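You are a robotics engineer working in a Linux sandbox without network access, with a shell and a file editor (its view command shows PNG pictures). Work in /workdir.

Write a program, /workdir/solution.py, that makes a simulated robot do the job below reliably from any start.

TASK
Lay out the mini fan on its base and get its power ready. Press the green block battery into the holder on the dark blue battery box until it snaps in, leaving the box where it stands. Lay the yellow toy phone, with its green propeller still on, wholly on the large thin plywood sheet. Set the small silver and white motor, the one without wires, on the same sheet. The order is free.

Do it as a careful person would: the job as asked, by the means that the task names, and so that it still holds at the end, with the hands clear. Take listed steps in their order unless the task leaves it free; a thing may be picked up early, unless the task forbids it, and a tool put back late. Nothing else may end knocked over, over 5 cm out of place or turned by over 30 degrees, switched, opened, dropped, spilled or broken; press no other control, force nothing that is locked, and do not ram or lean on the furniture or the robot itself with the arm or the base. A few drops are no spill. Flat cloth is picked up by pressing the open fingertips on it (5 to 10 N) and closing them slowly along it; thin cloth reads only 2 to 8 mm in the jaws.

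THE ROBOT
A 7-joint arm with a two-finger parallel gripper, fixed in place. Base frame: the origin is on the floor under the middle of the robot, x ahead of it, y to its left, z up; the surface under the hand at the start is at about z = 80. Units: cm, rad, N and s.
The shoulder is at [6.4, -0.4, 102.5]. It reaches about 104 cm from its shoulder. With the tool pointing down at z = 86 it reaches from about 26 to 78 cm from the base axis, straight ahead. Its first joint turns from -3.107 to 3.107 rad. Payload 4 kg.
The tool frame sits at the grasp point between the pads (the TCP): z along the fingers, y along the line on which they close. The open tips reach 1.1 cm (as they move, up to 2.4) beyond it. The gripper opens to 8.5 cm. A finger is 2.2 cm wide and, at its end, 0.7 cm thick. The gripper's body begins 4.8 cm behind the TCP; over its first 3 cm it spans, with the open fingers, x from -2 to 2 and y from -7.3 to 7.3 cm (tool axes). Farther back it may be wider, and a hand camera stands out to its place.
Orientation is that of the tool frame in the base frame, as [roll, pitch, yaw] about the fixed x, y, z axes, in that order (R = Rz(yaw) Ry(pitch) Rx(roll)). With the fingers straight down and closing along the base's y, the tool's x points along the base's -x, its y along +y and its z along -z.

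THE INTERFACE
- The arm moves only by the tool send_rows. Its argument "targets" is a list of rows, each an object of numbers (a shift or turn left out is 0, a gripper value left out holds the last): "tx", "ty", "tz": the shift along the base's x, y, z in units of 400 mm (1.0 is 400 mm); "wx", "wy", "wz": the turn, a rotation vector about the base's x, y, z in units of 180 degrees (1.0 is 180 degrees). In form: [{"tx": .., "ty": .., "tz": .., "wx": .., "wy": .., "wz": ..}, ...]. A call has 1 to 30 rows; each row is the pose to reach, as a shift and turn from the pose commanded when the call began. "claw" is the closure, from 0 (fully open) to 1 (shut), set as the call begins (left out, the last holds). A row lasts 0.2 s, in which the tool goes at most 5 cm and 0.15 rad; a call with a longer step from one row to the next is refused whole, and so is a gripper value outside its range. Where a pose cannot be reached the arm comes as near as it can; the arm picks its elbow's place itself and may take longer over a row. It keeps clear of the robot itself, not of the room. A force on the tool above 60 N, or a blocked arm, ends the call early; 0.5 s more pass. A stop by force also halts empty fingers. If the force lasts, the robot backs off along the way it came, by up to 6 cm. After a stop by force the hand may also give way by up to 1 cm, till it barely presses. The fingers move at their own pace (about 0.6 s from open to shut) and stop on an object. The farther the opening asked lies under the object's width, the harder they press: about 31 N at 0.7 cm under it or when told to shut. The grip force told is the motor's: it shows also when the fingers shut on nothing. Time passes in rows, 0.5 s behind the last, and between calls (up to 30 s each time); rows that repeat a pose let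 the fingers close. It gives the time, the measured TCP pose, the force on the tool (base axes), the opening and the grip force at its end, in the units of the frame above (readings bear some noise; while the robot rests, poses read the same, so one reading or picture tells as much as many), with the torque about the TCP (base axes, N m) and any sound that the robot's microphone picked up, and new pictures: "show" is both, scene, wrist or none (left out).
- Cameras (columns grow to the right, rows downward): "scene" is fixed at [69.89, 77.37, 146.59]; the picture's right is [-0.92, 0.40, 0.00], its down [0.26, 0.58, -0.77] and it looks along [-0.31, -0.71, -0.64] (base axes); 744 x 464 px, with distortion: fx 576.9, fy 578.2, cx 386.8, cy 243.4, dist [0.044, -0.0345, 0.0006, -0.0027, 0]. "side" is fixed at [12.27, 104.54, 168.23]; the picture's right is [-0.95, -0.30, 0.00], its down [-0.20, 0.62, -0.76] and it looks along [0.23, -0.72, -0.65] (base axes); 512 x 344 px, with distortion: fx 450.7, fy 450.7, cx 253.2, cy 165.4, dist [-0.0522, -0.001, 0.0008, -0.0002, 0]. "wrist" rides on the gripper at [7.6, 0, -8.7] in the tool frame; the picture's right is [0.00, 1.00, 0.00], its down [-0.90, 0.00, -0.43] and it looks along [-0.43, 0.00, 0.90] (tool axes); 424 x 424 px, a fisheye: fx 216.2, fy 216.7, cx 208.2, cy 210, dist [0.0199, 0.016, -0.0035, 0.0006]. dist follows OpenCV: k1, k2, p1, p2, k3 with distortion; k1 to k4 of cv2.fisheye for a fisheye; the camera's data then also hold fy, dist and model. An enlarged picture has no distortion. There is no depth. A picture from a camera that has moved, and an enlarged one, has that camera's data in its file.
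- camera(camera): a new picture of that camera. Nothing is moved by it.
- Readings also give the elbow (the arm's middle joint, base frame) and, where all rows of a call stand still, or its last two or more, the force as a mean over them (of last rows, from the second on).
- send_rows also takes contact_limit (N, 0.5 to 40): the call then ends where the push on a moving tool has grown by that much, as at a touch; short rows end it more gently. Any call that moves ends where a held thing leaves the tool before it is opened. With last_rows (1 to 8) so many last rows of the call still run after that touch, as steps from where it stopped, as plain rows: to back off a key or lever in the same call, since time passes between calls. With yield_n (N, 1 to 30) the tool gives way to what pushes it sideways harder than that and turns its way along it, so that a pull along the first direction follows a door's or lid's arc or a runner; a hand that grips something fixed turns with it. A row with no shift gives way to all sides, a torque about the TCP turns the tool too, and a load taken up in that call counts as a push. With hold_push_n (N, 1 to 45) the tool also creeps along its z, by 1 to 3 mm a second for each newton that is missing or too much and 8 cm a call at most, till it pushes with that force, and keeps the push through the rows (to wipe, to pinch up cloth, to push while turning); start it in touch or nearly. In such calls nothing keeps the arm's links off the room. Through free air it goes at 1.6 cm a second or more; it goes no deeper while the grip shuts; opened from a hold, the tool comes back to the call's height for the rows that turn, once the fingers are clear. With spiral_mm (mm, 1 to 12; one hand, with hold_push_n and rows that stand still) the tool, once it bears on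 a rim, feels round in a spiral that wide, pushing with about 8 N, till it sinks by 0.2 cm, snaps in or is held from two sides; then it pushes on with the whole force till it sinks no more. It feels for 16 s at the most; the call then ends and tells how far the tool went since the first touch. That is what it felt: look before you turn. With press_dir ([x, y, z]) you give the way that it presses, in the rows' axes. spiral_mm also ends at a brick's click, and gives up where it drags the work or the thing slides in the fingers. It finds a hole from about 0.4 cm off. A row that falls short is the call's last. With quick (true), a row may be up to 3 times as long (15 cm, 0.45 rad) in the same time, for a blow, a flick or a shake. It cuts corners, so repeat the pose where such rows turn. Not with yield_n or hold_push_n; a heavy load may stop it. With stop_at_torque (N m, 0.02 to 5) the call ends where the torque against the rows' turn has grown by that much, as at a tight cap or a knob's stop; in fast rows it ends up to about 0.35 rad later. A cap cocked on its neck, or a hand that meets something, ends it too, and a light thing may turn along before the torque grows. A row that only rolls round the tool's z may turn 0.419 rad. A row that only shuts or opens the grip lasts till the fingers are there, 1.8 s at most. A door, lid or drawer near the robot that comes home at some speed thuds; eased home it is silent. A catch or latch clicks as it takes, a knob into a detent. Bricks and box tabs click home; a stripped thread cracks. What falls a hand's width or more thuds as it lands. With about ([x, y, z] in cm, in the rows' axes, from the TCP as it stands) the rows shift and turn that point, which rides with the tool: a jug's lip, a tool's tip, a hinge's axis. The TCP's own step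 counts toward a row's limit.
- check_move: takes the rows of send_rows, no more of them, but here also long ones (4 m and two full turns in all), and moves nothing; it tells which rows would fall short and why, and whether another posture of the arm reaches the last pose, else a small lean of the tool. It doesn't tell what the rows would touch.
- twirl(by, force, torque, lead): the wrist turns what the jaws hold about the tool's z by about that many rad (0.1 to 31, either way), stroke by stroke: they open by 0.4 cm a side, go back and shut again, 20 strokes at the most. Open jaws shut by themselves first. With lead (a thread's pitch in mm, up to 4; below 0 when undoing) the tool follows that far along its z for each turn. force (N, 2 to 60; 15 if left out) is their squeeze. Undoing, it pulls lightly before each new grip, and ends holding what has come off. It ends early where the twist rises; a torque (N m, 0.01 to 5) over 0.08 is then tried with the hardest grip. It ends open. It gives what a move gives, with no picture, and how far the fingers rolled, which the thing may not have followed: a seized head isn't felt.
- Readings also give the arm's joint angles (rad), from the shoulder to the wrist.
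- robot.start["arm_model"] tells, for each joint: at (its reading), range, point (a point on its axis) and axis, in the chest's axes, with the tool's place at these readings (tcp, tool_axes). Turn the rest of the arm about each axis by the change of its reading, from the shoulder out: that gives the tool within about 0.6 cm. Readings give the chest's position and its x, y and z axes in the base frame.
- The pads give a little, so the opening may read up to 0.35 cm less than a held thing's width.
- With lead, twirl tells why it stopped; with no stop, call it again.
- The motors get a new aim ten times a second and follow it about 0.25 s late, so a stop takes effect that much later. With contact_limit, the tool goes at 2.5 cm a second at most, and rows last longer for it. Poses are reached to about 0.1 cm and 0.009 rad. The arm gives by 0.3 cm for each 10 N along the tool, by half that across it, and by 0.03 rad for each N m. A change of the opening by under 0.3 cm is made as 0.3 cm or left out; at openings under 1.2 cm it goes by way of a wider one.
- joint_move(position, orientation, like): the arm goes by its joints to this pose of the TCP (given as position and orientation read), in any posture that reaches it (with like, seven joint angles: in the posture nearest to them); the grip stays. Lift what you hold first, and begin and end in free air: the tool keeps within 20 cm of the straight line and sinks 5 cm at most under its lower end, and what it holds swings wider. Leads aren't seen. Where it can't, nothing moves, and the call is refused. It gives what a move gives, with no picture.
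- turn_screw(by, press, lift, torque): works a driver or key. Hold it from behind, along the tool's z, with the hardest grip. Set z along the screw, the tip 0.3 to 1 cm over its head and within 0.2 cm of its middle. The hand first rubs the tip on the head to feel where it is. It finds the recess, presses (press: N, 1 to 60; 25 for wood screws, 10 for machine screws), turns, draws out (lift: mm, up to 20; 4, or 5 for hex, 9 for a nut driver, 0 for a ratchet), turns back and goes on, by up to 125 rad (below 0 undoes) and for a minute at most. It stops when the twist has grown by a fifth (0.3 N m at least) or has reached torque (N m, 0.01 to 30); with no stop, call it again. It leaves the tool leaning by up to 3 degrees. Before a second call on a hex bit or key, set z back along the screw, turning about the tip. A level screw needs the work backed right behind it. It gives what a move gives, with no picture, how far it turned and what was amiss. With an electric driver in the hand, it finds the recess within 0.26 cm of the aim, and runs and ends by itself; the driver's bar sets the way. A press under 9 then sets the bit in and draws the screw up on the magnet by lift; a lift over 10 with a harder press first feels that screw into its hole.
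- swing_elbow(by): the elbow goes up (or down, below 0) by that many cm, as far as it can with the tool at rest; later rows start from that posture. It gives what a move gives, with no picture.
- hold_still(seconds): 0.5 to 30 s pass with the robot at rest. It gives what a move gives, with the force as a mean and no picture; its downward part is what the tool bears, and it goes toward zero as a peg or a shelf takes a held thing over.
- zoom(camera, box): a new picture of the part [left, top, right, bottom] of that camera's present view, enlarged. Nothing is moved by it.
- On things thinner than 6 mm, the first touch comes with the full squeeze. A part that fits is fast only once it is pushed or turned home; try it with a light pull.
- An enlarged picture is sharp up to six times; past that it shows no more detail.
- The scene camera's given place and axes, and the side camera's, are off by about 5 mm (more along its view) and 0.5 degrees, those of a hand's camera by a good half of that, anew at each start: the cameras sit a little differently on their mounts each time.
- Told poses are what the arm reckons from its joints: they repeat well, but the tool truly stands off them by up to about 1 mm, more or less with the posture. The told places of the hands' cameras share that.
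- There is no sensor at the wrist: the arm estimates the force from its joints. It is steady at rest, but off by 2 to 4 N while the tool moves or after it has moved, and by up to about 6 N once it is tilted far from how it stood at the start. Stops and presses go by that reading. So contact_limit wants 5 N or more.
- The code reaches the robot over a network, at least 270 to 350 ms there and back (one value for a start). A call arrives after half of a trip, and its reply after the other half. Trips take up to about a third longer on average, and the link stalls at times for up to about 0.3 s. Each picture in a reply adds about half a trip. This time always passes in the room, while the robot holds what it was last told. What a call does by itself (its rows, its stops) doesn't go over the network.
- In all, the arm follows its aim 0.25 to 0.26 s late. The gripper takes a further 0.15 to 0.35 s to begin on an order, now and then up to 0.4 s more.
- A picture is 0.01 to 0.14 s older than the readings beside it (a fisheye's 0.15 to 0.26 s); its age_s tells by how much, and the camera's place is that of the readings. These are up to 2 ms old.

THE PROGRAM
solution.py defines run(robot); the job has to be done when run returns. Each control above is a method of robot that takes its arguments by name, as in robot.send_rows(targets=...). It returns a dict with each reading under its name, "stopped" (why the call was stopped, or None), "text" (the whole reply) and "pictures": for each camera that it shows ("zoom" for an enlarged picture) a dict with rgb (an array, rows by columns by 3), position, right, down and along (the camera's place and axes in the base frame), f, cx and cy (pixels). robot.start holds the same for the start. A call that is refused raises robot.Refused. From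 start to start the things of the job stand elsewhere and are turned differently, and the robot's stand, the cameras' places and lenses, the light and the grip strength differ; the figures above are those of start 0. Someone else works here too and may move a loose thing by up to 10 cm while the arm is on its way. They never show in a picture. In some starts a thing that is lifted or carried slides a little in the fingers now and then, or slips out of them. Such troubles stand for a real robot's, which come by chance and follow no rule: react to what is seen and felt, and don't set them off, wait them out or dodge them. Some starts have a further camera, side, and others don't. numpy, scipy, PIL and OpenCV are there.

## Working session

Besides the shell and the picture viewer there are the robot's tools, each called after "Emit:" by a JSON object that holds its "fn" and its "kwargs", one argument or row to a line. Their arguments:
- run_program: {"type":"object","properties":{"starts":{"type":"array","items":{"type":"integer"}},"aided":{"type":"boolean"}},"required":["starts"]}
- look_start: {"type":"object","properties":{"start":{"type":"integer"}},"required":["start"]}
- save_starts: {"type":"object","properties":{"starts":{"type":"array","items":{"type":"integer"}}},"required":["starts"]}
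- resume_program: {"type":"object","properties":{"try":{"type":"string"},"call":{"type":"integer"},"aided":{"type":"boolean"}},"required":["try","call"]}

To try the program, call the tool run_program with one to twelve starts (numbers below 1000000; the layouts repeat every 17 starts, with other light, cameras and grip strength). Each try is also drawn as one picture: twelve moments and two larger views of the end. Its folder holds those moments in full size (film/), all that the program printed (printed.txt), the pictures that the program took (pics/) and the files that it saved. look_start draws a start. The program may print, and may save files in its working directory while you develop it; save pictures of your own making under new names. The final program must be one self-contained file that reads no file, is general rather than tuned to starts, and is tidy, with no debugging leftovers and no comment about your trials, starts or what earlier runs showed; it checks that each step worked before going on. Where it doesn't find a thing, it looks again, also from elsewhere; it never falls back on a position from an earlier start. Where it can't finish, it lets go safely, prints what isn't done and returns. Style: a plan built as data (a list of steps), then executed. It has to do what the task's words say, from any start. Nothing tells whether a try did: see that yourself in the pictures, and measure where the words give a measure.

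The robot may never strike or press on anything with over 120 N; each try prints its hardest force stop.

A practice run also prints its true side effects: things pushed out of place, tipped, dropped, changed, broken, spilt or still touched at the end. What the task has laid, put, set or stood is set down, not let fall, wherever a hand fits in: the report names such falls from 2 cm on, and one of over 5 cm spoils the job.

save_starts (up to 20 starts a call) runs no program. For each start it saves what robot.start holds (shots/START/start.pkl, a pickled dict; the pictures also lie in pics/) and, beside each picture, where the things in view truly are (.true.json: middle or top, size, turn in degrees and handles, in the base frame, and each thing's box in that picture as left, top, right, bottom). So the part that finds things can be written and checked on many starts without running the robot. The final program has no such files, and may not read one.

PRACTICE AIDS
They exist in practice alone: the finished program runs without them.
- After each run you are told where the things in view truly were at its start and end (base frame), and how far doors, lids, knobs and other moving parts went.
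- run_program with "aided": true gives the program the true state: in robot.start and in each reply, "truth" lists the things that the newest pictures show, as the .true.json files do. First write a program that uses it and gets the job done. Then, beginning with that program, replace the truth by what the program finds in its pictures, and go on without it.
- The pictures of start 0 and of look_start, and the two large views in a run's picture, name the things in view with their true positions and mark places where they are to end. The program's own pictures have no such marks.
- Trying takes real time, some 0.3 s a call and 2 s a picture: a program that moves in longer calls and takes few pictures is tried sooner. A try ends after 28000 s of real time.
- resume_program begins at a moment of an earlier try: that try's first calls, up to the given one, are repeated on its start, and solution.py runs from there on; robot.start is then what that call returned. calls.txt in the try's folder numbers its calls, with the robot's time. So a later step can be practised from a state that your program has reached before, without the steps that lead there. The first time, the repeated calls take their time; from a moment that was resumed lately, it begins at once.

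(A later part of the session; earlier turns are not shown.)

```bash
cd /workdir && ls && ls src && wc -l src/*.py && cat build.sh && cat src/a_head.py
```

```text
__pycache__
build.sh
dev
pics
runs
shots
solution.py
src
start0
summ.py
a_head.py
b_view.py
c_find.py
d_battery.py
e_calib.py
f_arm.py
g_bench.py
h_hand.py
i_job.py
  110 src/a_head.py
  108 src/b_view.py
  122 src/c_find.py
  126 src/d_battery.py
   57 src/e_calib.py
  223 src/f_arm.py
  148 src/g_bench.py
  176 src/h_hand.py
  266 src/i_job.py
 1336 total
#!/bin/sh
# build.sh [dev [verbose [test [seed]]]]
cd /workdir
cat src/*.py > solution.py
if [ "$1" = dev ]; then printf '\nVERBOSE = %s\nSAVE = True\nTEST = "%s"\nSEED = %s\n' "${2:-False}" "$3" "${4:-0}" >> solution.py; cat dev/hook.py >> solution.py; fi
python -m py_compile solution.py && wc -l solution.py
"""Snap the block battery into its box and lay the toy phone and the spare motor on the sheet.

Lengths are in cm, angles in rad, forces in N. Everything is found with the hand's camera.
"""

import itertools
import math
from contextlib import suppress
from dataclasses import dataclass, replace
from functools import cached_property, partial
from typing import Callable

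import cv2
import numpy as np
from scipy.optimize import least_squares
from scipy.spatial.transform import Rotation

UP = np.array([0.0, 0.0, 1.0])
FINGERS_DOWN = np.diag([-1.0, 1.0, -1.0])
FULL_OPENING = 8.5
TIP = 2.4  # how far the nearly shut fingertips reach beyond the TCP
FINGER_HALF_WIDTH = 1.1


class Setback(Exception):
    """Something did not go as planned; the step has to begin again with a fresh look."""


# --------------------------------------------------------------------------- geometry

def wrap(angle):
    return (angle + math.pi) % math.tau - math.pi


def about_z(angle):
    cos, sin = math.cos(angle), math.sin(angle)
    return np.array([[cos, -sin, 0.0], [sin, cos, 0.0], [0.0, 0.0, 1.0]])


def about_y(angle):
    cos, sin = math.cos(angle), math.sin(angle)
    return np.array([[cos, 0.0, sin], [0.0, 1.0, 0.0], [-sin, 0.0, cos]])


def unit(vectors):
    return vectors / np.linalg.norm(vectors, axis=-1, keepdims=True)


def ramp(value, low, high):
    return np.clip((value - low) / (high - low), 0.0, 1.0)


def grid(half, cell):
    """A level square of points round the origin; x runs along the columns, y along the rows."""
    steps = np.arange(-math.ceil(half / cell), math.ceil(half / cell) + 1) * cell
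    x, y = np.meshgrid(steps, steps)
    return np.stack([x, y, np.zeros_like(x)], axis=-1)


@dataclass(frozen=True, eq=False)
class Frame:
    """A place and an orientation; the columns of axes are the frame's own x, y and z."""
    origin: np.ndarray
    axes: np.ndarray

    @classmethod
    def level(cls, origin, yaw=0.0):
        return cls(np.array(origin, float), about_z(yaw))

    @classmethod
    def tool(cls, origin, heading, lean=0.0):
        """Fingers down, the camera behind them, their tips leaning by lean toward heading."""
        return cls(np.array(origin, float), about_z(heading) @ about_y(-lean) @ FINGERS_DOWN)

    @property
    def yaw(self):
        """The turn about the vertical, read from the y axis; for the tool it is the heading."""
        return math.atan2(-self.axes[0, 1], self.axes[1, 1])

    @property
    def lean(self):
        fingers = about_z(-self.yaw) @ self.axes[:, 2]
        return math.atan2(fingers[0], -fingers[2])

    def __matmul__(self, other):
        return Frame(self.outward(other.origin), self.axes @ other.axes)

    def inverse(self):
        return Frame(-self.origin @ self.axes, self.axes.T)

    def outward(self, points):
        return self.origin + np.asarray(points) @ self.axes.T

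    def inward(self, points):
        return (np.asarray(points) - self.origin) @ self.axes

    def moved(self, shift):
        return replace(self, origin=self.origin + shift)

    def toward(self, other, share):
        turn = Rotation.from_matrix(other.axes @ self.axes.T).as_rotvec()
        return Frame(self.origin + share * (other.origin - self.origin),
                     Rotation.from_rotvec(share * turn).as_matrix() @ self.axes)

    def distance(self, other):
        return float(np.linalg.norm(self.origin - other.origin))

    def angle(self, other):
        return float(Rotation.from_matrix(self.axes @ other.axes.T).magnitude())
```

```bash
cd /workdir && for f in src/b*.py src/c*.py src/d*.py src/e*.py; do echo "#### $f"; cat $f; done | head -c 29000
```

```text
#### src/b_view.py

# --------------------------------------------------------------------------- pictures

MAT_TONE = np.array([0.6, 1.0, 0.52], np.float32)  # the green mat under white light


@dataclass(frozen=True, eq=False)
class View:
    """A picture of the hand's camera, with the camera's place and the gripper's state."""
    picture: dict
    tool: Frame
    opening: float
    mount: np.ndarray  # the camera's shift and turn from its told place, in its own axes

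    @cached_property
    def camera(self):
        told = np.array([self.picture[axis] for axis in ("right", "down", "along")], float).T
        return Frame(np.array(self.picture["position"], float), told) @ Frame(
            self.mount[:3], Rotation.from_rotvec(self.mount[3:]).as_matrix())

    @cached_property
    def lens(self):
        picture = self.picture
        return (np.array([picture["f"], picture.get("fy", picture["f"])]),
                np.array([picture["cx"], picture["cy"]]))

    def project(self, points):
        focal, middle = self.lens
        local = self.camera.inward(points)
        side, depth = local[..., :2], local[..., 2:]
        if self.picture.get("model") != "fisheye":
            return middle + focal * side / np.maximum(depth, 1e-3)
        radius = np.linalg.norm(side, axis=-1, keepdims=True) + 1e-9
        angle = np.arctan2(radius, depth)
        bent = angle * np.polyval([*self.picture["dist"][::-1], 1.0], angle ** 2)
        return middle + focal * side / radius * bent

    def rays(self, pixels):
        """The lines of sight of pixels of an enlarged picture."""
        focal, middle = self.lens
        side = (pixels - middle) / focal
        return np.concatenate([side, np.ones_like(side[..., :1])], -1) @ self.camera.axes.T

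    def on_level(self, pixels, height):
        eye, rays = self.camera.origin, self.rays(pixels)
        return eye + rays * (height - eye[2]) / rays[..., 2:]

    def sample(self, image, points):
        pixels = self.project(points).astype(np.float32)
        return cv2.remap(image, pixels[..., 0], pixels[..., 1], cv2.INTER_LINEAR)

    def shows(self, points):
        """Which points lie in the picture and not behind the gripper."""
        pixels, size = self.project(points), np.array(self.picture["rgb"].shape[1::-1])
        shown = np.all((pixels > 1) & (pixels < size - 2), axis=-1)
        if self.picture.get("model") == "fisheye":
            shown &= np.linalg.norm(pixels - self.lens[1], axis=-1) < 1.06 * self.lens[0][0]
        eye = self.tool.inward(self.camera.origin)
        sight = self.tool.inward(points) - eye
        tip = TIP + 0.25 - 1.3 * (self.opening / FULL_OPENING) ** 3
        shown &= np.arctan2(-sight[..., 0], sight[..., 2]) < 1.0  # farther over, the palm is in the way
        for face in (FINGER_HALF_WIDTH + 0.2, -FINGER_HALF_WIDTH - 0.2):
            share = (face - eye[0]) / np.minimum(sight[..., 0], -1e-6)
            aside = np.abs(eye[1] + share * sight[..., 1]) - self.opening / 2
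            back = tip - (eye[2] + share * sight[..., 2])
            inner, outer = -0.25 - 0.5 * ramp(back, 3.0, 6.0), 1.3 + 6.0 * ramp(back, 1.0, 6.0)
            shown &= (share > 1) | (back < 0) | (aside < inner) | (aside > outer)
        return shown

    @cached_property
    def tone(self):
        """The colours, balanced and scaled so that the mat has MAT_TONE."""
        smooth = cv2.GaussianBlur(self.picture["rgb"].astype(np.float32), (0, 0), 0.7)
        red, green, blue = np.moveaxis(smooth, -1, 0)
        excess = (green - np.maximum(red, blue)) * (red > 0.8 * blue)
        felt = excess > np.maximum(0.13 * green, max(0.4 * np.percentile(excess, 99), 6.0))
        felt_colour = np.median(smooth[felt], axis=0) if felt.mean() > 0.01 else 125 * MAT_TONE
        return smooth * (MAT_TONE / felt_colour).astype(np.float32)

    @cached_property
    def tints(self):
        """For each named colour, how well each pixel matches it, from 0 to 1."""
        red, green, blue = np.moveaxis(self.tone, -1, 0)
        high, low = self.tone.max(-1), self.tone.min(-1)
        scale = green + 0.08
        warmth = (red - blue) / (red + 0.08)
        glare, washed_out, _ = np.moveaxis(ramp(self.picture["rgb"].astype(np.float32), 195, 230), -1, 0)
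        green_excess, blue_excess = (green - red) / scale, (blue - red) / scale
        teal = (ramp(blue_excess + 0.6 * green_excess, 0.25, 0.31) * ramp(green_excess, 0.2, 0.3)
                * ramp((green - blue) / scale, -0.12, -0.02) * ramp(green, 0.12, 0.2))
        mat = ramp((green - np.maximum(red, blue)) / scale, 0.1, 0.24) * (1 - teal) * (1 - glare)
        grey = ramp((high - low) / (high + 0.08), 0.31, 0.2) * (1 - mat)
        tan = ramp(warmth, 0.16, 0.26) * ramp(red, 0.7, 1.0)
        return {
            "mat": mat,
            "teal": teal,
            "teal or glint": np.maximum(teal, (1 - mat) * ramp(green, 0.85, 1.0) * ramp(green_excess, 0.0, 0.04)),
            "amber": ramp(warmth, 0.56, 0.66) * ramp(red / scale, 0.9, 1.05) * ramp(red, 0.4, 0.7),
            "yellow": (ramp((green - blue) / scale + 0.04 * washed_out, 0.38, 0.46)
                       * np.maximum(ramp(red / scale, 0.85, 0.95) * ramp(red, 0.7, 1.1), glare)
                       * ramp(green / (red + 0.08), 0.35, 0.48)),
            "pink": ramp(blue / scale, 0.78, 0.92) * ramp(red / scale, 1.03, 1.15),
            "wood": np.maximum(tan, glare) * (1 - mat),
            "metal": grey * ramp(high, 0.22, 0.36),
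            "steel": grey * ramp(high, 0.22, 0.36) * ramp(low, 1.5, 1.1),
            "white": grey * ramp(low, 0.8, 1.15),
            "navy": ramp(green, 0.95, 0.7) * ramp(blue / (high + 0.01), 0.62, 0.78) * (1 - teal),
        }
#### src/c_find.py


# --------------------------------------------------------------------------- finding by outline

@dataclass(frozen=True)
class Patch:
    """A rectangle of a thing's top view, or a rim round it, that should or shouldn't have a tint."""
    tint: str
    weight: float
    length: float
    width: float
    x: float = 0.0
    y: float = 0.0
    rim: float = 0.0

    def cover(self, points, cell):
        along = np.abs(points[..., 0] - self.x) - self.length / 2
        across = np.abs(points[..., 1] - self.y) - self.width / 2

        def within(margin):
            return ramp(margin - along, -cell / 2, cell / 2) * ramp(margin - across, -cell / 2, cell / 2)

        inside = within(self.rim) - within(0.0) if self.rim else within(0.0)
        return inside / inside.sum()


@dataclass(frozen=True)
class Thing:
    """What a thing looks like from above. Its frame lies over the middle of its body."""
    name: str
    size: tuple  # of the body, along its x, y and z
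    span: tuple  # x from, x to and half the width of the whole thing
    level: float  # how high its frame lies over what it rests on
    cell: float  # the detail needed to make it out
    sure: float  # the score that it reaches in a close picture
    patches: tuple
    turns: int = 24

    @property
    def radius(self):
        return math.hypot(max(map(abs, self.span[:2])), self.span[2])

    @property
    def corners(self):
        rear, front, side = self.span
        return np.array([[x, y, 0.0] for x in (rear, front) for y in (-side, side)])


def printed(*words):
    """Patches for white words on a dark ground, each given as (length, height, x, y)."""
    return tuple(Patch("white", sign / len(words), *word, rim=rim)
                 for word in words for sign, rim in ((1.0, 0.0), (-1.0, 0.2)))


SHEET = Thing("plywood sheet", (20.0, 15.0, 0.6), (-10.0, 10.0, 7.5), 0.6, 0.6, 0.6, (
    Patch("wood", 0.5, 20.0, 15.0), Patch("mat", -0.5, 20.0, 15.0),
    Patch("wood", -0.5, 20.0, 15.0, rim=2.0), Patch("mat", 0.5, 20.0, 15.0, rim=2.0)))
PHONE = Thing("toy phone", (8.3, 3.4, 2.1), (-4.3, 11.0, 2.3), 1.05, 0.35, 0.5, (
    Patch("yellow", 0.65, 8.3, 3.4), Patch("yellow", -0.5, 8.3, 3.4, rim=0.9),
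    Patch("pink", 0.15, 1.3, 1.7, x=5.3), Patch("teal", 0.3, 3.6, 3.6, x=8.6)))
PHONE_ON_EDGE = replace(PHONE, level=1.8, patches=(
    Patch("yellow", 0.6, 8.3, 2.3), Patch("yellow", -0.5, 8.5, 2.5, rim=0.9),
    Patch("pink", 0.15, 1.3, 1.7, x=5.3), Patch("teal", 0.25, 3.6, 2.2, x=8.6)))
MOTOR = Thing("spare motor", (2.7, 2.0, 1.6), (-1.5, 2.3, 1.0), 0.8, 0.2, 0.6, (
    Patch("metal", 0.7, 2.6, 1.9), Patch("metal", -0.7, 2.8, 2.1, rim=0.7),
    Patch("white", 0.25, 0.55, 1.7, x=-1.0), Patch("metal", 0.15, 0.7, 0.2, x=1.9),
    Patch("amber", -9.0, 4.6, 4.6), Patch("metal", -1.2, 4.8, 3.5, rim=1.0)))
MOTOR_ON_SHEET = replace(MOTOR, patches=(
    Patch("metal", 0.4, 2.6, 1.9), Patch("wood", -0.4, 1.9, 1.9, x=0.35), Patch("wood", 0.4, 2.8, 2.1, rim=0.7),
    Patch("steel", -0.4, 2.8, 2.1, rim=0.7), Patch("white", 0.2, 0.55, 1.7, x=-1.0)))
BOX = Thing("battery box", (6.6, 5.7, 2.6), (-3.3, 3.3, 2.85), 2.6, 0.4, 0.3, (
    Patch("navy", 0.8, 6.6, 5.7), Patch("navy", -0.6, 7.6, 6.7, rim=1.5),
    Patch("mat", 0.3, 7.6, 6.7, rim=1.5)))
BOX_PRINT = replace(BOX, cell=0.1, turns=72, patches=printed(
    (1.2, 0.45, -1.76, -0.31), (1.32, 0.45, 1.64, -0.31), (1.3, 0.39, -2.25, -2.23),
    (1.39, 0.33, 2.185, -2.215), (0.86, 0.24, -1.01, -2.04)))
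BATTERY = Thing("block battery", (2.62, 1.71, 4.5), (-2.0, 2.0, 2.0), 2.0, 0.25, 0.6, (
    Patch("teal", 1.0, 2.4, 1.7), Patch("pink", -12.0, 9.0, 9.0),
    Patch("teal", -1.0, 8.0, 4.6, rim=1.0)))


def match(thing, view, centre, half, cell, yaws):
    """How well the thing fits at each point round centre, and at which of the yaws it does so."""
    reach = max(math.hypot(abs(patch.x) + patch.length / 2 + patch.rim,
                           abs(patch.y) + patch.width / 2 + patch.rim) for patch in thing.patches)
    margin = math.ceil(reach / cell)
    points = centre + grid(half + margin * cell, cell)
    shown = view.shows(points)
    seen = {tint: view.sample(view.tints[tint], points) * shown
            for tint in {patch.tint for patch in thing.patches}}
    stencil = grid((margin - 0.5) * cell, cell)
    inner = np.s_[margin:-margin, margin:-margin]
    scores = []
    for yaw in yaws:
        turned = stencil @ about_z(yaw)
        kernels = dict.fromkeys(seen, 0.0)
        for patch in thing.patches:
            kernels[patch.tint] = kernels[patch.tint] + patch.weight * patch.cover(turned, cell)
        scores.append(sum(cv2.filter2D(seen[tint], -1, kernels[tint])[inner] for tint in seen))
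    return points[inner], np.max(scores, axis=0), np.asarray(yaws)[np.argmax(scores, axis=0)]


def sightings(thing, view, centre, half, count=1):
    """The best few (score, frame) of the thing within half of centre, at the height of centre."""
    all_round = np.linspace(0.0, math.tau, thing.turns, endpoint=False)
    points, scores, yaws = match(thing, view, centre, half, thing.cell, all_round)
    found = []
    for _ in range(count):
        best = np.unravel_index(scores.argmax(), scores.shape)
        found.append((float(scores[best]), Frame.level(points[best], yaws[best])))
        scores[np.linalg.norm(points - points[best], axis=-1) < 1.5 * thing.radius] = -1.0
    return found


def outline_fit(thing, view, centre, half):
    """The score and the exact frame of a flat-lying thing near centre."""
    (_, rough), = sightings(thing, view, centre, half)
    points, scores, yaws = match(thing, view, rough.origin, 3 * thing.cell, thing.cell / 4,
                                 rough.yaw + np.linspace(-1.0, 1.0, 21) * math.tau / thing.turns)
    weights = np.maximum(scores - scores.max() + 0.02, 0.0)
    return float(scores.max()), Frame.level(
        np.tensordot(weights, points, 2) / weights.sum(), np.average(yaws, weights=weights))
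#### src/d_battery.py


# --------------------------------------------------------------------------- the battery's shape

BATTERY_ROUNDING = 0.2
TERMINAL_LENGTH = 0.33  # the terminals stand out from the body's -z face
LARGE_PRINT = (0.45, 1.35)  # where along z the boldest lines of the label run
BATTERY_FOOT = BATTERY.size[2] / 2 + TERMINAL_LENGTH
BATTERY_CORNERS = np.array(list(itertools.product((-1, 1), repeat=3))) * (
    np.array(BATTERY.size) / 2 - BATTERY_ROUNDING)
UPRIGHT, ON_FACE, ON_EDGE = np.eye(3), np.roll(np.eye(3), 1, axis=0), about_y(math.pi / 2)
PROPPED = about_y(0.6) @ ON_FACE
COMPASS = np.array([about_z(angle)[:2, 0] for angle in np.linspace(0.0, math.tau, 60, endpoint=False)])


def teal_corners(eye):
    """The corners that bound the teal outline, seen from a point; the terminals' face is black."""
    facing = unit(eye - BATTERY_CORNERS) * np.sign(BATTERY_CORNERS)
    black = (BATTERY_CORNERS[:, 2] < 0) & (facing[:, 2] > 0) & (facing[:, :2].max(axis=1) < 0.12)
    return BATTERY_CORNERS[~black]


class Silhouette:
    """The shape of a tint nearest to a point, described by how far it extends in some directions."""

    def __init__(self, view, near, tint="teal", directions=COMPASS):
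        self.view, self.directions = view, directions
        self.pixel = float(view.camera.inward(near)[2] / view.lens[0][0])

        def brush(radius):
            return cv2.getStructuringElement(cv2.MORPH_ELLIPSE, (int(radius / self.pixel) * 2 + 1,) * 2)

        def outlines(mask):
            return cv2.findContours(mask, cv2.RETR_EXTERNAL, cv2.CHAIN_APPROX_SIMPLE)[0]

        solid = cv2.morphologyEx((view.tints[tint] > 0.5).astype(np.uint8), cv2.MORPH_CLOSE, brush(0.1))
        cv2.drawContours(solid, outlines(solid), -1, 1, cv2.FILLED)
        shapes = [shape for shape in outlines(cv2.morphologyEx(solid, cv2.MORPH_OPEN, brush(0.2)))
                  if cv2.contourArea(shape) * self.pixel ** 2 > 2.0]
        spot = tuple(view.project(near).tolist())
        nearest = max(shapes, key=lambda shape: cv2.pointPolygonTest(shape, spot, True), default=None)
        self.rim = None if nearest is None else nearest[:, 0]

    def misfit(self, battery, floor):
        """How far the battery's outline at this frame lies from the shape, where it is above floor."""
        corners = battery.outward(teal_corners(battery.inward(self.view.camera.origin)))
        radius = BATTERY_ROUNDING * self.view.lens[0][0] / self.view.camera.inward(corners)[:, 2:]
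        expected = self.view.project(corners) @ self.directions.T + radius
        found = (self.rim @ self.directions.T).max(axis=0) + 0.5
        return (expected.max(axis=0) - found) * self.pixel * (corners[expected.argmax(axis=0), 2] > floor)

    def fit(self, frame_of, guess, doubt=math.inf, floor=-math.inf):
        """The score and frame for the values that match best; doubt is how far they may stray."""
        if self.rim is None:
            return 0.0, frame_of(guess)

        def residuals(values):
            return np.r_[self.misfit(frame_of(values), floor) / 0.04, (values - guess) / doubt]

        battery = frame_of(least_squares(residuals, guess, loss="soft_l1", max_nfev=30).x)
        return 1.0 - 3.0 * float(np.abs(self.misfit(battery, floor)).mean()), battery


def resting(stance, ground, place):
    """The battery's frame in a stance on the ground, at a place given as x, y and yaw."""
    height = BATTERY_FOOT if stance is UPRIGHT else np.abs(stance[2]) @ BATTERY.size / 2
    return Frame(np.r_[place[:2], ground + height], about_z(place[2]) @ stance)


def leaning(ground, values):
    """As resting, for a battery propped on something: three more values lift and tilt it."""
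    battery = resting(PROPPED, ground, values)
    tilt = Rotation.from_rotvec([*values[4:], 0.0]).as_matrix()
    return Frame(battery.origin + values[3] * UP, tilt @ battery.axes)


def is_upright(battery):
    return battery.axes[2, 2] > 0.95


def right_way_round(view, battery):
    """The fallen battery's frame, turned if need be so that its terminals are at its -z end.

    Its large print lies in the other half, and just past the other end there is nothing but mat.
    """
    eye = unit(battery.inward(view.camera.origin))
    _, face, end = np.sign(eye) * BATTERY.size / 2
    strip = grid(0.1, 0.02)[..., [0, 2, 1]] * [9.5, 0.0, 1.0]

    def plain(y, z):
        return view.sample(view.tints["teal"] + view.tints["mat"], battery.outward(strip + [0.0, y, z])).mean()

    by_print = ramp(abs(eye[1]), 0.15, 0.3) * sum(plain(face, -z) - plain(face, z) for z in LARGE_PRINT)
    by_end = np.sign(end) * (plain(0.0, 1.07 * end) - 0.7)
    return battery if by_print + by_end > 0 else replace(battery, axes=battery.axes @ about_y(math.pi))


def loose_battery_fit(view, near, ground):
    """The score and frame of the battery as it stands, lies or leans on something."""
    shapes = [Silhouette(view, near, tint) for tint in ("teal", "teal or glint")]
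    guesses = [(shape, view.on_level((shape.rim.min(axis=0) + shape.rim.max(axis=0)) / 2, ground + 1.6)[:2])
               for shape in shapes if shape.rim is not None]
    fits = [(0.0, Frame.level(near))] + [
        shape.fit(partial(resting, stance, ground), np.r_[spot, yaw])
        for shape, spot in guesses for stance in (UPRIGHT, ON_FACE, ON_EDGE) for yaw in np.arange(8) * math.pi / 4]
    if max(score for score, _ in fits) < 0.85:
        for (shape, spot), yaw in itertools.product(guesses, range(6)):
            score, battery = shape.fit(partial(leaning, ground), np.r_[spot, yaw, 0.0, 0.0, 0.0],
                                       np.array([math.inf] * 3 + [0.15, 0.2, 0.2]))
            if 0.17 < abs(battery.axes[2, 2]) < 0.95:
                fits.append((score - 0.12, battery))
    score, battery = max(fits, key=lambda fit: fit[0])
    return score, battery if is_upright(battery) else right_way_round(view, battery)


def held_battery_fit(view, hold, doubt):
    """The score and the battery's frame in the tool's, from the edge of its foot.

    The rest of its outline is no guide, as the pads mirror it. doubt is how far it may have
    shifted ahead, aside and up.
    """
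    battery = view.tool @ hold
    shape = Silhouette(view, battery.origin, directions=COMPASS[COMPASS[:, 1] < -0.4])
    score, battery = shape.fit(
        lambda shift: battery.moved(about_z(view.tool.yaw) @ shift), np.zeros(3), np.array(doubt))
    return score, view.tool.inverse() @ battery
#### src/e_calib.py


# --------------------------------------------------------------------------- calibration on the felt

FELT_CELL = 0.05


def felt_grain(view, points):
    green = cv2.GaussianBlur(view.picture["rgb"][..., 1].astype(np.float32), (0, 0), 0.7)
    flat = view.sample(green, points)
    shade = cv2.GaussianBlur(flat, (0, 0), 6.0)
    return (cv2.GaussianBlur(flat, (0, 0), 1.0) - shade) / (shade + 5.0)


def parabola_peak(before, best, after):
    return 0.5 * (before - after) / (before - 2 * best + after)


def felt_matches(first, second, centre, patch=16, stray=26):
    """The pixels at which two views show the same specks of the felt, as two arrays."""
    points = centre + grid(6.0, FELT_CELL)
    known, other = felt_grain(first, points), felt_grain(second, points)
    wide = patch + stray
    pairs = []
    for row, column in itertools.product(range(wide, len(points) - wide, 14), repeat=2):
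        scores = cv2.matchTemplate(
            other[row - wide:row + wide + 1, column - wide:column + wide + 1],
            known[row - patch:row + patch + 1, column - patch:column + patch + 1], cv2.TM_CCOEFF_NORMED)
        y, x = np.unravel_index(scores.argmax(), scores.shape)
        if scores[y, x] > 0.55 and 0 < min(x, y) and max(x, y) < 2 * stray:
            shift = [x - stray + parabola_peak(*scores[y, x - 1:x + 2]),
                     y - stray + parabola_peak(*scores[y - 1:y + 2, x]), 0.0]
            point = points[row, column]
            pairs.append((first.project(point), second.project(point + FELT_CELL * np.array(shift))))
    return np.reshape(pairs, (-1, 2, 2)).transpose(1, 0, 2)


def calibration(views, centre):
    """The camera's mount and the table's height at which all views of the felt agree."""
    matches = [felt_matches(views[0], view, centre) for view in views[1:]]
    if sum(len(pixels) > 15 for pixels, _ in matches) < len(matches) - 1:
        raise Setback("the views of the felt do not match")

    def residuals(values):
        mount, table, wobbles = values[:6], centre[2] + values[6], values[7:].reshape(-1, 3)

        def on_table(index, pixels):
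            wobble = wobbles[index]
            return (replace(views[index], mount=mount).on_level(pixels, table - wobble[2]) + wobble)[:, :2]

        gaps = [on_table(0, first) - on_table(index, second)
                for index, (first, second) in enumerate(matches, 1)]
        return np.r_[np.concatenate(gaps).ravel() / 0.03, wobbles.ravel() / 0.03,
                     mount[:3] / 0.3, mount[3:] / 0.006, values[6] / 0.3]

    values = least_squares(residuals, np.zeros(7 + 3 * len(views)), loss="soft_l1", x_scale="jac").x
    return values[:6], centre[2] + values[6]
```

```bash
cd /workdir && for f in src/f*.py src/g*.py; do echo "#### $f"; cat $f; done
```

```text
#### src/f_arm.py


# --------------------------------------------------------------------------- the arm and its camera

CLEAR = 8.0  # an empty hand travels with all its parts this high over the table
CABINET_DEPTH = 17.0  # a wall cabinet hangs over so much of the back of the bench ...
CABINET_HEIGHT = 22.5  # ... this high over it
FINGERTIPS = np.array([[x, 0.0, TIP] for x in (-FINGER_HALF_WIDTH, FINGER_HALF_WIDTH)])
HAND = np.array(  # points on the gripper's body, its cameras and the wrist, in the tool's frame
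    [[x, y, z] for x in (-2.0, 2.0) for y in (-7.3, 7.3) for z in (-4.8, -8.0)]
    + [[x, y, z] for x in (-6.5, 9.2) for y in (-2.0, 2.0) for z in (-8.0, -11.5)]
    + [[9.0, y, z] for y in (-4.5, 4.5) for z in (-15.0, -19.0)]
    + [[4.8 * x, 4.8 * y, -z] for x, y in COMPASS[::5] for z in range(12, 37, 3)])


def best(options, complaint):
    """The choice with the lowest cost among (cost, choice); an infinite cost rules it out."""
    cost, choice = min(options, key=lambda option: option[0], default=(math.inf, None))
    if cost == math.inf:
        raise Setback(complaint)
    return choice


class Arm:
    """Moves the tool along straight lines, and knows which poses are within easy reach."""

    def __init__(self, robot):
        self.robot, self.reading = robot, robot.start
        model = robot.start["arm_model"]
        joints = np.array(model["point"])
        self.shoulder = robot.start["chest position"] + np.r_[joints[0, :2], joints[1, 2]]
        self.upper_arm, self.forearm, self.hand = np.linalg.norm(
            np.diff([joints[1], joints[3], joints[5], model["tcp"]], axis=0), axis=1)
        self.table = 80.0
        self.bench_back = math.inf
        self.sounds = ""
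        self.aim = self.pose  # the pose last commanded, which the next rows start from

    def call(self, control, **arguments):
        try:
            reply = getattr(self.robot, control)(**arguments)
        except self.robot.Refused as refusal:
            raise Setback(f"{control} was refused: {refusal}") from refusal
        self.reading = {**self.reading, **reply}
        self.sounds += str(reply.get("heard") or "")
        return reply

    @property
    def pose(self):
        return Frame(np.array(self.reading["position"], float),
                     Rotation.from_euler("xyz", self.reading["orientation"]).as_matrix())

    @property
    def opening(self):
        return self.reading["gripper_width"]

    @property
    def upward_force(self):
        return self.reading["wrist_force"][2]

    def posture(self, pose):
        """Reach and bearing of the wrist, its twist (0 at the joint's stop) and its bend, elbow up."""
        fingers = pose.axes[:, 2]
        span = pose.origin - self.hand * fingers - self.shoulder
        reach, bearing = np.linalg.norm(span), math.atan2(span[1], span[0])
        cosine = (reach ** 2 + self.forearm ** 2 - self.upper_arm ** 2) / (2 * reach * self.forearm)
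        slope = math.asin(span[2] / reach) - math.acos(np.clip(cosine, -1.0, 1.0))
        forearm = about_z(bearing) @ [math.cos(slope), 0.0, math.sin(slope)] @ pose.axes
        return reach, bearing, math.atan2(-forearm[1], -forearm[0]) % math.tau, math.acos(forearm[2])

    def strain(self, pose):
        """0 for an easy pose, more near a limit of the arm or the room, infinite beyond one."""
        reach, _, twist, bend = self.posture(pose)
        x, _, z = pose.outward(HAND).T
        to_cabinet = np.maximum(self.bench_back - CABINET_DEPTH - x, self.table + CABINET_HEIGHT - z)
        slack = np.array([(self.upper_arm + self.forearm - 1.2 - reach) / 5.0, (reach - 26.0) / 6.0,
                          (abs(wrap(twist)) - 0.17) / 0.4, (2.0 - bend) / 0.3,
                          (z.min() - self.table - 1.0) / 4.0, to_cabinet.min() / 3.0])
        return math.inf if slack.min() < 0 else float(np.sum((1 - np.minimum(slack, 1)) ** 2))

    def effort(self, pose):
        """A small cost for the turn that it takes to come to the pose."""
        return 0.05 * abs(self.posture(pose)[2] - self.posture(self.pose)[2])

    def cleared(self, pose):
        """The pose, raised if need be so that the hand passes over all things on the bench."""
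        lowest = pose.outward(np.vstack([HAND, FINGERTIPS]))[:, 2].min()
        return pose.moved(max(self.table + CLEAR - lowest, 0.0) * UP)

    def line(self, start, goal, step=4.0):
        """The rows' poses from start to goal, turning the way that avoids the wrist's stop."""
        _, old_bearing, old_twist, _ = self.posture(start)
        _, new_bearing, new_twist, _ = self.posture(goal)
        about = new_twist - old_twist + new_bearing - old_bearing
        spin = wrap(goal.yaw - start.yaw)
        if abs(spin) > 0.3:
            spin = about + wrap(spin - about)
        tilt = Rotation.from_matrix((about_z(spin) @ start.axes).T @ goal.axes).as_rotvec()
        rows = math.ceil(max(start.distance(goal) / step, (abs(spin) + np.linalg.norm(tilt)) / 0.14, 1))
        return [Frame(start.origin + share * (goal.origin - start.origin),
                      about_z(share * spin) @ start.axes @ Rotation.from_rotvec(share * tilt).as_matrix())
                for share in np.linspace(0.0, 1.0, rows + 1)[1:]]

    def route(self, goal, step=4.0):
        """A line to the goal, or if that is too hard a detour that turns at an easy distance."""
        start = self.pose

        def drawn_in(pose, radius):
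            outward = (pose.origin - self.shoulder) * [1.0, 1.0, 0.0]
            return pose.moved(radius * unit(outward) - outward)

        def through(*stops):
            return [pose for leg in itertools.pairwise([start, *stops, goal]) for pose in self.line(*leg, step)]

        routes = [through()] + [through(drawn_in(start, radius), drawn_in(goal, radius)) for radius in (56, 46)]
        return min(routes, key=lambda poses: (sum(self.strain(pose) == math.inf for pose in poses), len(poses)))

    def follow(self, poses, **options):
        """Sends the poses as rows; tells why the arm stopped early, or None."""
        for first in range(0, len(poses), 20):
            part = poses[first:first + 20]
            rows = [np.r_[(pose.origin - self.aim.origin) / 40.0,
                          Rotation.from_matrix(pose.axes @ self.aim.axes.T).as_rotvec() / math.pi] for pose in part]
            stopped = self.call("send_rows", **options, targets=[
                dict(zip(("tx", "ty", "tz", "wx", "wy", "wz"), row.tolist())) for row in rows])["stopped"]
            arrived = not stopped and self.pose.distance(part[-1]) < 0.25 and self.pose.angle(part[-1]) < 0.02
            self.aim = part[-1].toward(self.pose, 0.3) if arrived else self.pose
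            if stopped:
                return stopped
        return None

    def go(self, goal, step=4.0):
        """Moves through free air to the goal."""
        stopped = self.follow(self.route(goal, step))
        if stopped:
            raise Setback(stopped)
        if self.pose.distance(goal) > 1.5 or self.pose.angle(goal) > 0.1:
            raise Setback("the arm fell short of its goal")

    def shift(self, offset, step=2.0, **options):
        return self.follow(self.line(self.aim, self.aim.moved(offset), step), **options)

    def feel_down(self, height, step, force=6.0):
        """Lowers the TCP to the height or until it meets the force; tells how far it stayed above."""
        self.shift((height - self.aim.origin[2]) * UP, step, contact_limit=force)
        return self.pose.origin[2] - height

    def touch(self, height, force):
        """Feels for something that is expected at the height of the TCP; tells how much higher it is."""
        return self.feel_down(height - 0.5, 0.15, force) - 0.5

    def feel_for_hole(self, force):
        """Feels round on a rim in a small spiral, and pushes down with the force once it sinks."""
        self.call("send_rows", targets=[{}] * 10, hold_push_n=force, spiral_mm=4.0, press_dir=[0.0, 0.0, -1.0])
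        self.aim = self.pose

    def rise(self):
        climb = self.cleared(self.pose).origin - self.pose.origin
        if climb[2] > 0.5:
            self.shift(climb)

    def travel(self, goal):
        self.rise()
        self.go(goal)

    def set_opening(self, opening):
        claw = float(np.clip(1.0 - opening / FULL_OPENING, 0.0, 1.0))
        self.call("send_rows", targets=[{}] * 3, claw=claw)

    def unfold(self, goals):
        """Goes by the joints to the first goal with a way there, into the posture of posture()."""
        for goal in goals:
            _, bearing, twist, _ = self.posture(goal)
            with suppress(Setback):
                self.call("joint_move", position=goal.origin.tolist(),
                          orientation=Rotation.from_matrix(goal.axes).as_euler("xyz").tolist(),
                          like=[bearing, 0.45, 0.0, 1.15, 0.0, 1.55, twist - math.pi])
                self.aim = self.pose
                return


class Camera:
    """The hand's camera."""

    def __init__(self, arm):
        self.arm = arm
        self.mount = np.zeros(6)
        self.first = self.view_of("wrist")
        self.offset = self.first.tool.inward(self.first.camera.origin)

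    def view_of(self, name):
        return View(self.arm.reading["pictures"][name], self.arm.pose, self.arm.opening, self.mount)

    def wide_view(self):
        self.arm.call("camera", camera="wrist")
        return self.view_of("wrist")

    def close_view(self, point, radius):
        """An enlarged picture of what lies within the radius of the point."""
        local = self.arm.pose.inward(point)
        size = np.array(self.first.picture["rgb"].shape[1::-1])
        half = self.first.lens[0][0] * math.atan(radius / np.linalg.norm(local - self.offset))
        half = int(np.clip(half, 30, 0.4 * size.min()))
        middle = np.clip(self.first.project(self.first.tool.outward(local)), half, size - half).astype(int)
        self.arm.call("zoom", camera="wrist", box=np.r_[middle - half, middle + half].tolist())
        return self.view_of("zoom")

    def aimed(self, point, heading, lean, distance, tilt):
        """The tool's pose from which the camera sees the point at this distance and tilt."""
        eye = point + distance * about_z(heading) @ [-math.sin(tilt), 0.0, math.cos(tilt)]
        pose = Frame.tool(eye, heading, lean)
        return self.arm.cleared(pose.moved(-pose.axes @ self.offset))

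    def vantage(self, point, distance, tilt, from_elsewhere):
        """An easy pose for a look at the point, if asked from another side than the present one."""
        arm = self.arm
        options = []
        for turn in np.linspace(0.0, math.tau, 16, endpoint=False):
            for lean in (0.0, 0.15, 0.3, 0.5, 0.7, -0.2):
                pose = self.aimed(point, arm.pose.yaw + turn, lean, distance, tilt + 0.7 * lean)
                same_side = from_elsewhere and math.cos(turn) > 0.2
                options.append((arm.strain(pose) + arm.effort(pose) + abs(lean) + same_side, pose))
        return best(options, "there is no pose from which to look")
#### src/g_bench.py


# --------------------------------------------------------------------------- keeping track of things

OVERVIEWS = (  # TCP and heading of poses that show the whole bench, and others for a second look
    [((54, -12, 112), 0.2), ((52, 25, 112), 0.8), ((35, 49, 111), 1.35)],
    [((28, 56, 106), 2.2), ((50, 40, 106), 2.0), ((58, 8, 106), 1.5), ((44, -18, 106), 1.0)])


def margin_on(sheet, thing, frame):
    """How far the thing's outline keeps inside the edges of the sheet."""
    corners = sheet.inward(frame.outward(thing.corners))[:, :2]
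    return float((np.array(SHEET.size[:2]) / 2 - np.abs(corners)).min())


def distance_to(thing, frame, points):
    """How far the nearest of the points lies from the thing, seen from above."""
    local = frame.inward(points)[..., :2]
    nearest = np.clip(local, thing.corners[0, :2], thing.corners[-1, :2])
    return float(np.linalg.norm(local - nearest, axis=-1).min())


class Bench:
    """Where the things were last seen, and how to find them again."""

    def __init__(self, arm, camera):
        self.arm, self.camera = arm, camera
        self.places = {}
        self.overview = []
        self.last_view = None
        self.missed = False  # whether the last look failed
        self.calibrated = False

    def look_round(self, overview):
        views = []
        for origin, heading in overview:
            self.arm.travel(Frame.tool(origin, heading))
            views.append(self.camera.wide_view())
        self.overview = views

    def bare_mat(self, points):
        """For each point, whether any picture of the overview shows bare mat there."""
        return np.any([view.shows(points) & (view.sample(view.tints["mat"], points) > 0.5)
                       for view in self.overview], axis=0)

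    def free_spot(self, radius):
        """The middle of a bare piece of the mat within easy reach."""
        points = grid(40.0, 0.5) + [50.0, 0.0, self.arm.table]
        room = 0.5 * cv2.distanceTransform(self.bare_mat(points).astype(np.uint8), cv2.DIST_L2, 5)
        costs = np.linalg.norm(points[..., :2] - [42.0, 0.0], axis=-1) + 10 * np.maximum(radius - room, 0)
        return points[np.unravel_index(costs.argmin(), costs.shape)]

    def survey(self):
        """Takes the overview, finds the back of the bench and calibrates the camera on the felt."""
        arm, camera = self.arm, self.camera
        arm.unfold(2 * [Frame.tool(*pose) for pose in OVERVIEWS[0][:2]])
        self.look_round(OVERVIEWS[0])
        points = grid(50.0, 0.5) + [75.0, 0.0, arm.table]
        mat = points[0, self.bare_mat(points).sum(axis=0) > 20, 0]
        if not len(mat):
            raise Setback("the mat on the bench was not seen")
        arm.bench_back = mat.max()
        spot = self.free_spot(6.5)
        bearing = math.atan2(*(spot - arm.shoulder)[1::-1])
        views = []
        for twist, *aim in ((0.4, 0.0, 22, 0.2), (0.4, 0.4, 30, 0.55), (1.9, 0.0, 30, 0.4),
                            (3.4, 0.0, 21, 0.0), (3.4, -0.45, 26, 0.0), (1.9, -0.4, 23, -0.15)):
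            arm.travel(camera.aimed(spot, bearing + twist, *aim))
            views.append(camera.close_view(spot, 6.5))
        camera.mount, arm.table = calibration(views, spot)
        self.overview = [replace(view, mount=camera.mount) for view in self.overview]
        self.calibrated = True

    def crowding(self, tool):
        """A cost for those parts of a slanting hand that hang low over other things."""
        parts = tool.outward(HAND)
        low = parts[parts[:, 2] < self.arm.table + 5.5] * [1.0, 1.0, 0.0] + self.arm.table * UP
        if not len(low):
            return 0.0
        return 12.0 * float(np.mean(~self.bare_mat(low[:, None] + grid(2.0, 1.0).reshape(-1, 3))))

    def is_over(self, thing, point, within=0.5):
        return thing in self.places and distance_to(thing, self.places[thing], point) < within

    def looks(self, thing, near):
        """The ways in which the thing may show at this place."""
        if thing is MOTOR and self.is_over(SHEET, near, 1.5):
            return MOTOR, MOTOR_ON_SHEET
        return {PHONE: (PHONE, PHONE_ON_EDGE), BOX: (BOX_PRINT,)}.get(thing, (thing,))

    def sight(self, thing, near, half=3.0):
        """Looks for the thing near a point from where the hand is; gives its frame or None."""
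        table = self.arm.table
        ground = table + SHEET.size[2] * (thing is not SHEET and self.is_over(SHEET, near))
        near = np.r_[near[:2], ground + thing.level]
        view = self.last_view = self.camera.close_view(near, thing.radius + half)
        if thing is BATTERY:
            grounds = [ground] + [table + BOX.size[2]] * self.is_over(BOX, near, half)
            fits = [loose_battery_fit(view, near, height) for height in grounds]
        else:
            fits = []
            for look in self.looks(thing, near):
                higher = (look.level - thing.level) * UP
                score, frame = outline_fit(look, view, near + higher, half)
                fits.append((score, frame.moved(-higher)))
        score, frame = max(fits, key=lambda fit: fit[0])
        known = thing in self.places and self.places[thing].distance(frame) < 1.0
        self.missed = score < thing.sure * (0.7 if known else 1.0)
        if self.missed:
            return None
        self.places[thing] = frame
        return frame

    def inspect(self, thing, near):
        """Goes for a close look at the point; gives the thing's frame or None."""
        tilt = 0.4 if thing is BATTERY else 0.15 + 0.15 * self.missed
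        self.arm.travel(self.camera.vantage(near, 16.0 + 1.1 * thing.radius, tilt, self.missed))
        return self.sight(thing, near)

    def leads(self, thing, views, half):
        """The likeliest places of the thing within reach in these wide pictures, the best first."""
        found = [sighting for view in views for sighting in sightings(
            thing, view, np.r_[view.tool.origin[:2], self.arm.table + thing.level], half, count=4)]
        spots = []
        for score, frame in sorted(found, key=lambda sighting: -sighting[0]):
            spot = frame.origin
            within = np.linalg.norm(spot - self.arm.shoulder) < 92 and 18 < spot[0] < self.arm.bench_back - 10
            if score > 0.7 * thing.sure and within and all(np.linalg.norm(spot - seen) > 3 for seen in spots):
                spots.append(spot)
        return spots[:3]

    def places_to_try(self, thing):
        if thing in self.places:
            yield self.places[thing].origin
        else:
            yield from self.leads(thing, self.overview, 40.0)[:1]
        yield from self.leads(thing, [self.camera.wide_view()], 25.0)[:2]
        for overview in OVERVIEWS:
            self.look_round(overview)
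            yield from self.leads(thing, self.overview, 40.0)

    def find(self, thing):
        """The thing's frame from a close look: where it was, round about there, or anywhere."""
        for spot in self.places_to_try(thing):
            with suppress(Setback):
                if self.inspect(thing, spot):
                    return self.places[thing]
        raise Setback(f"the {thing.name} was not found")
```

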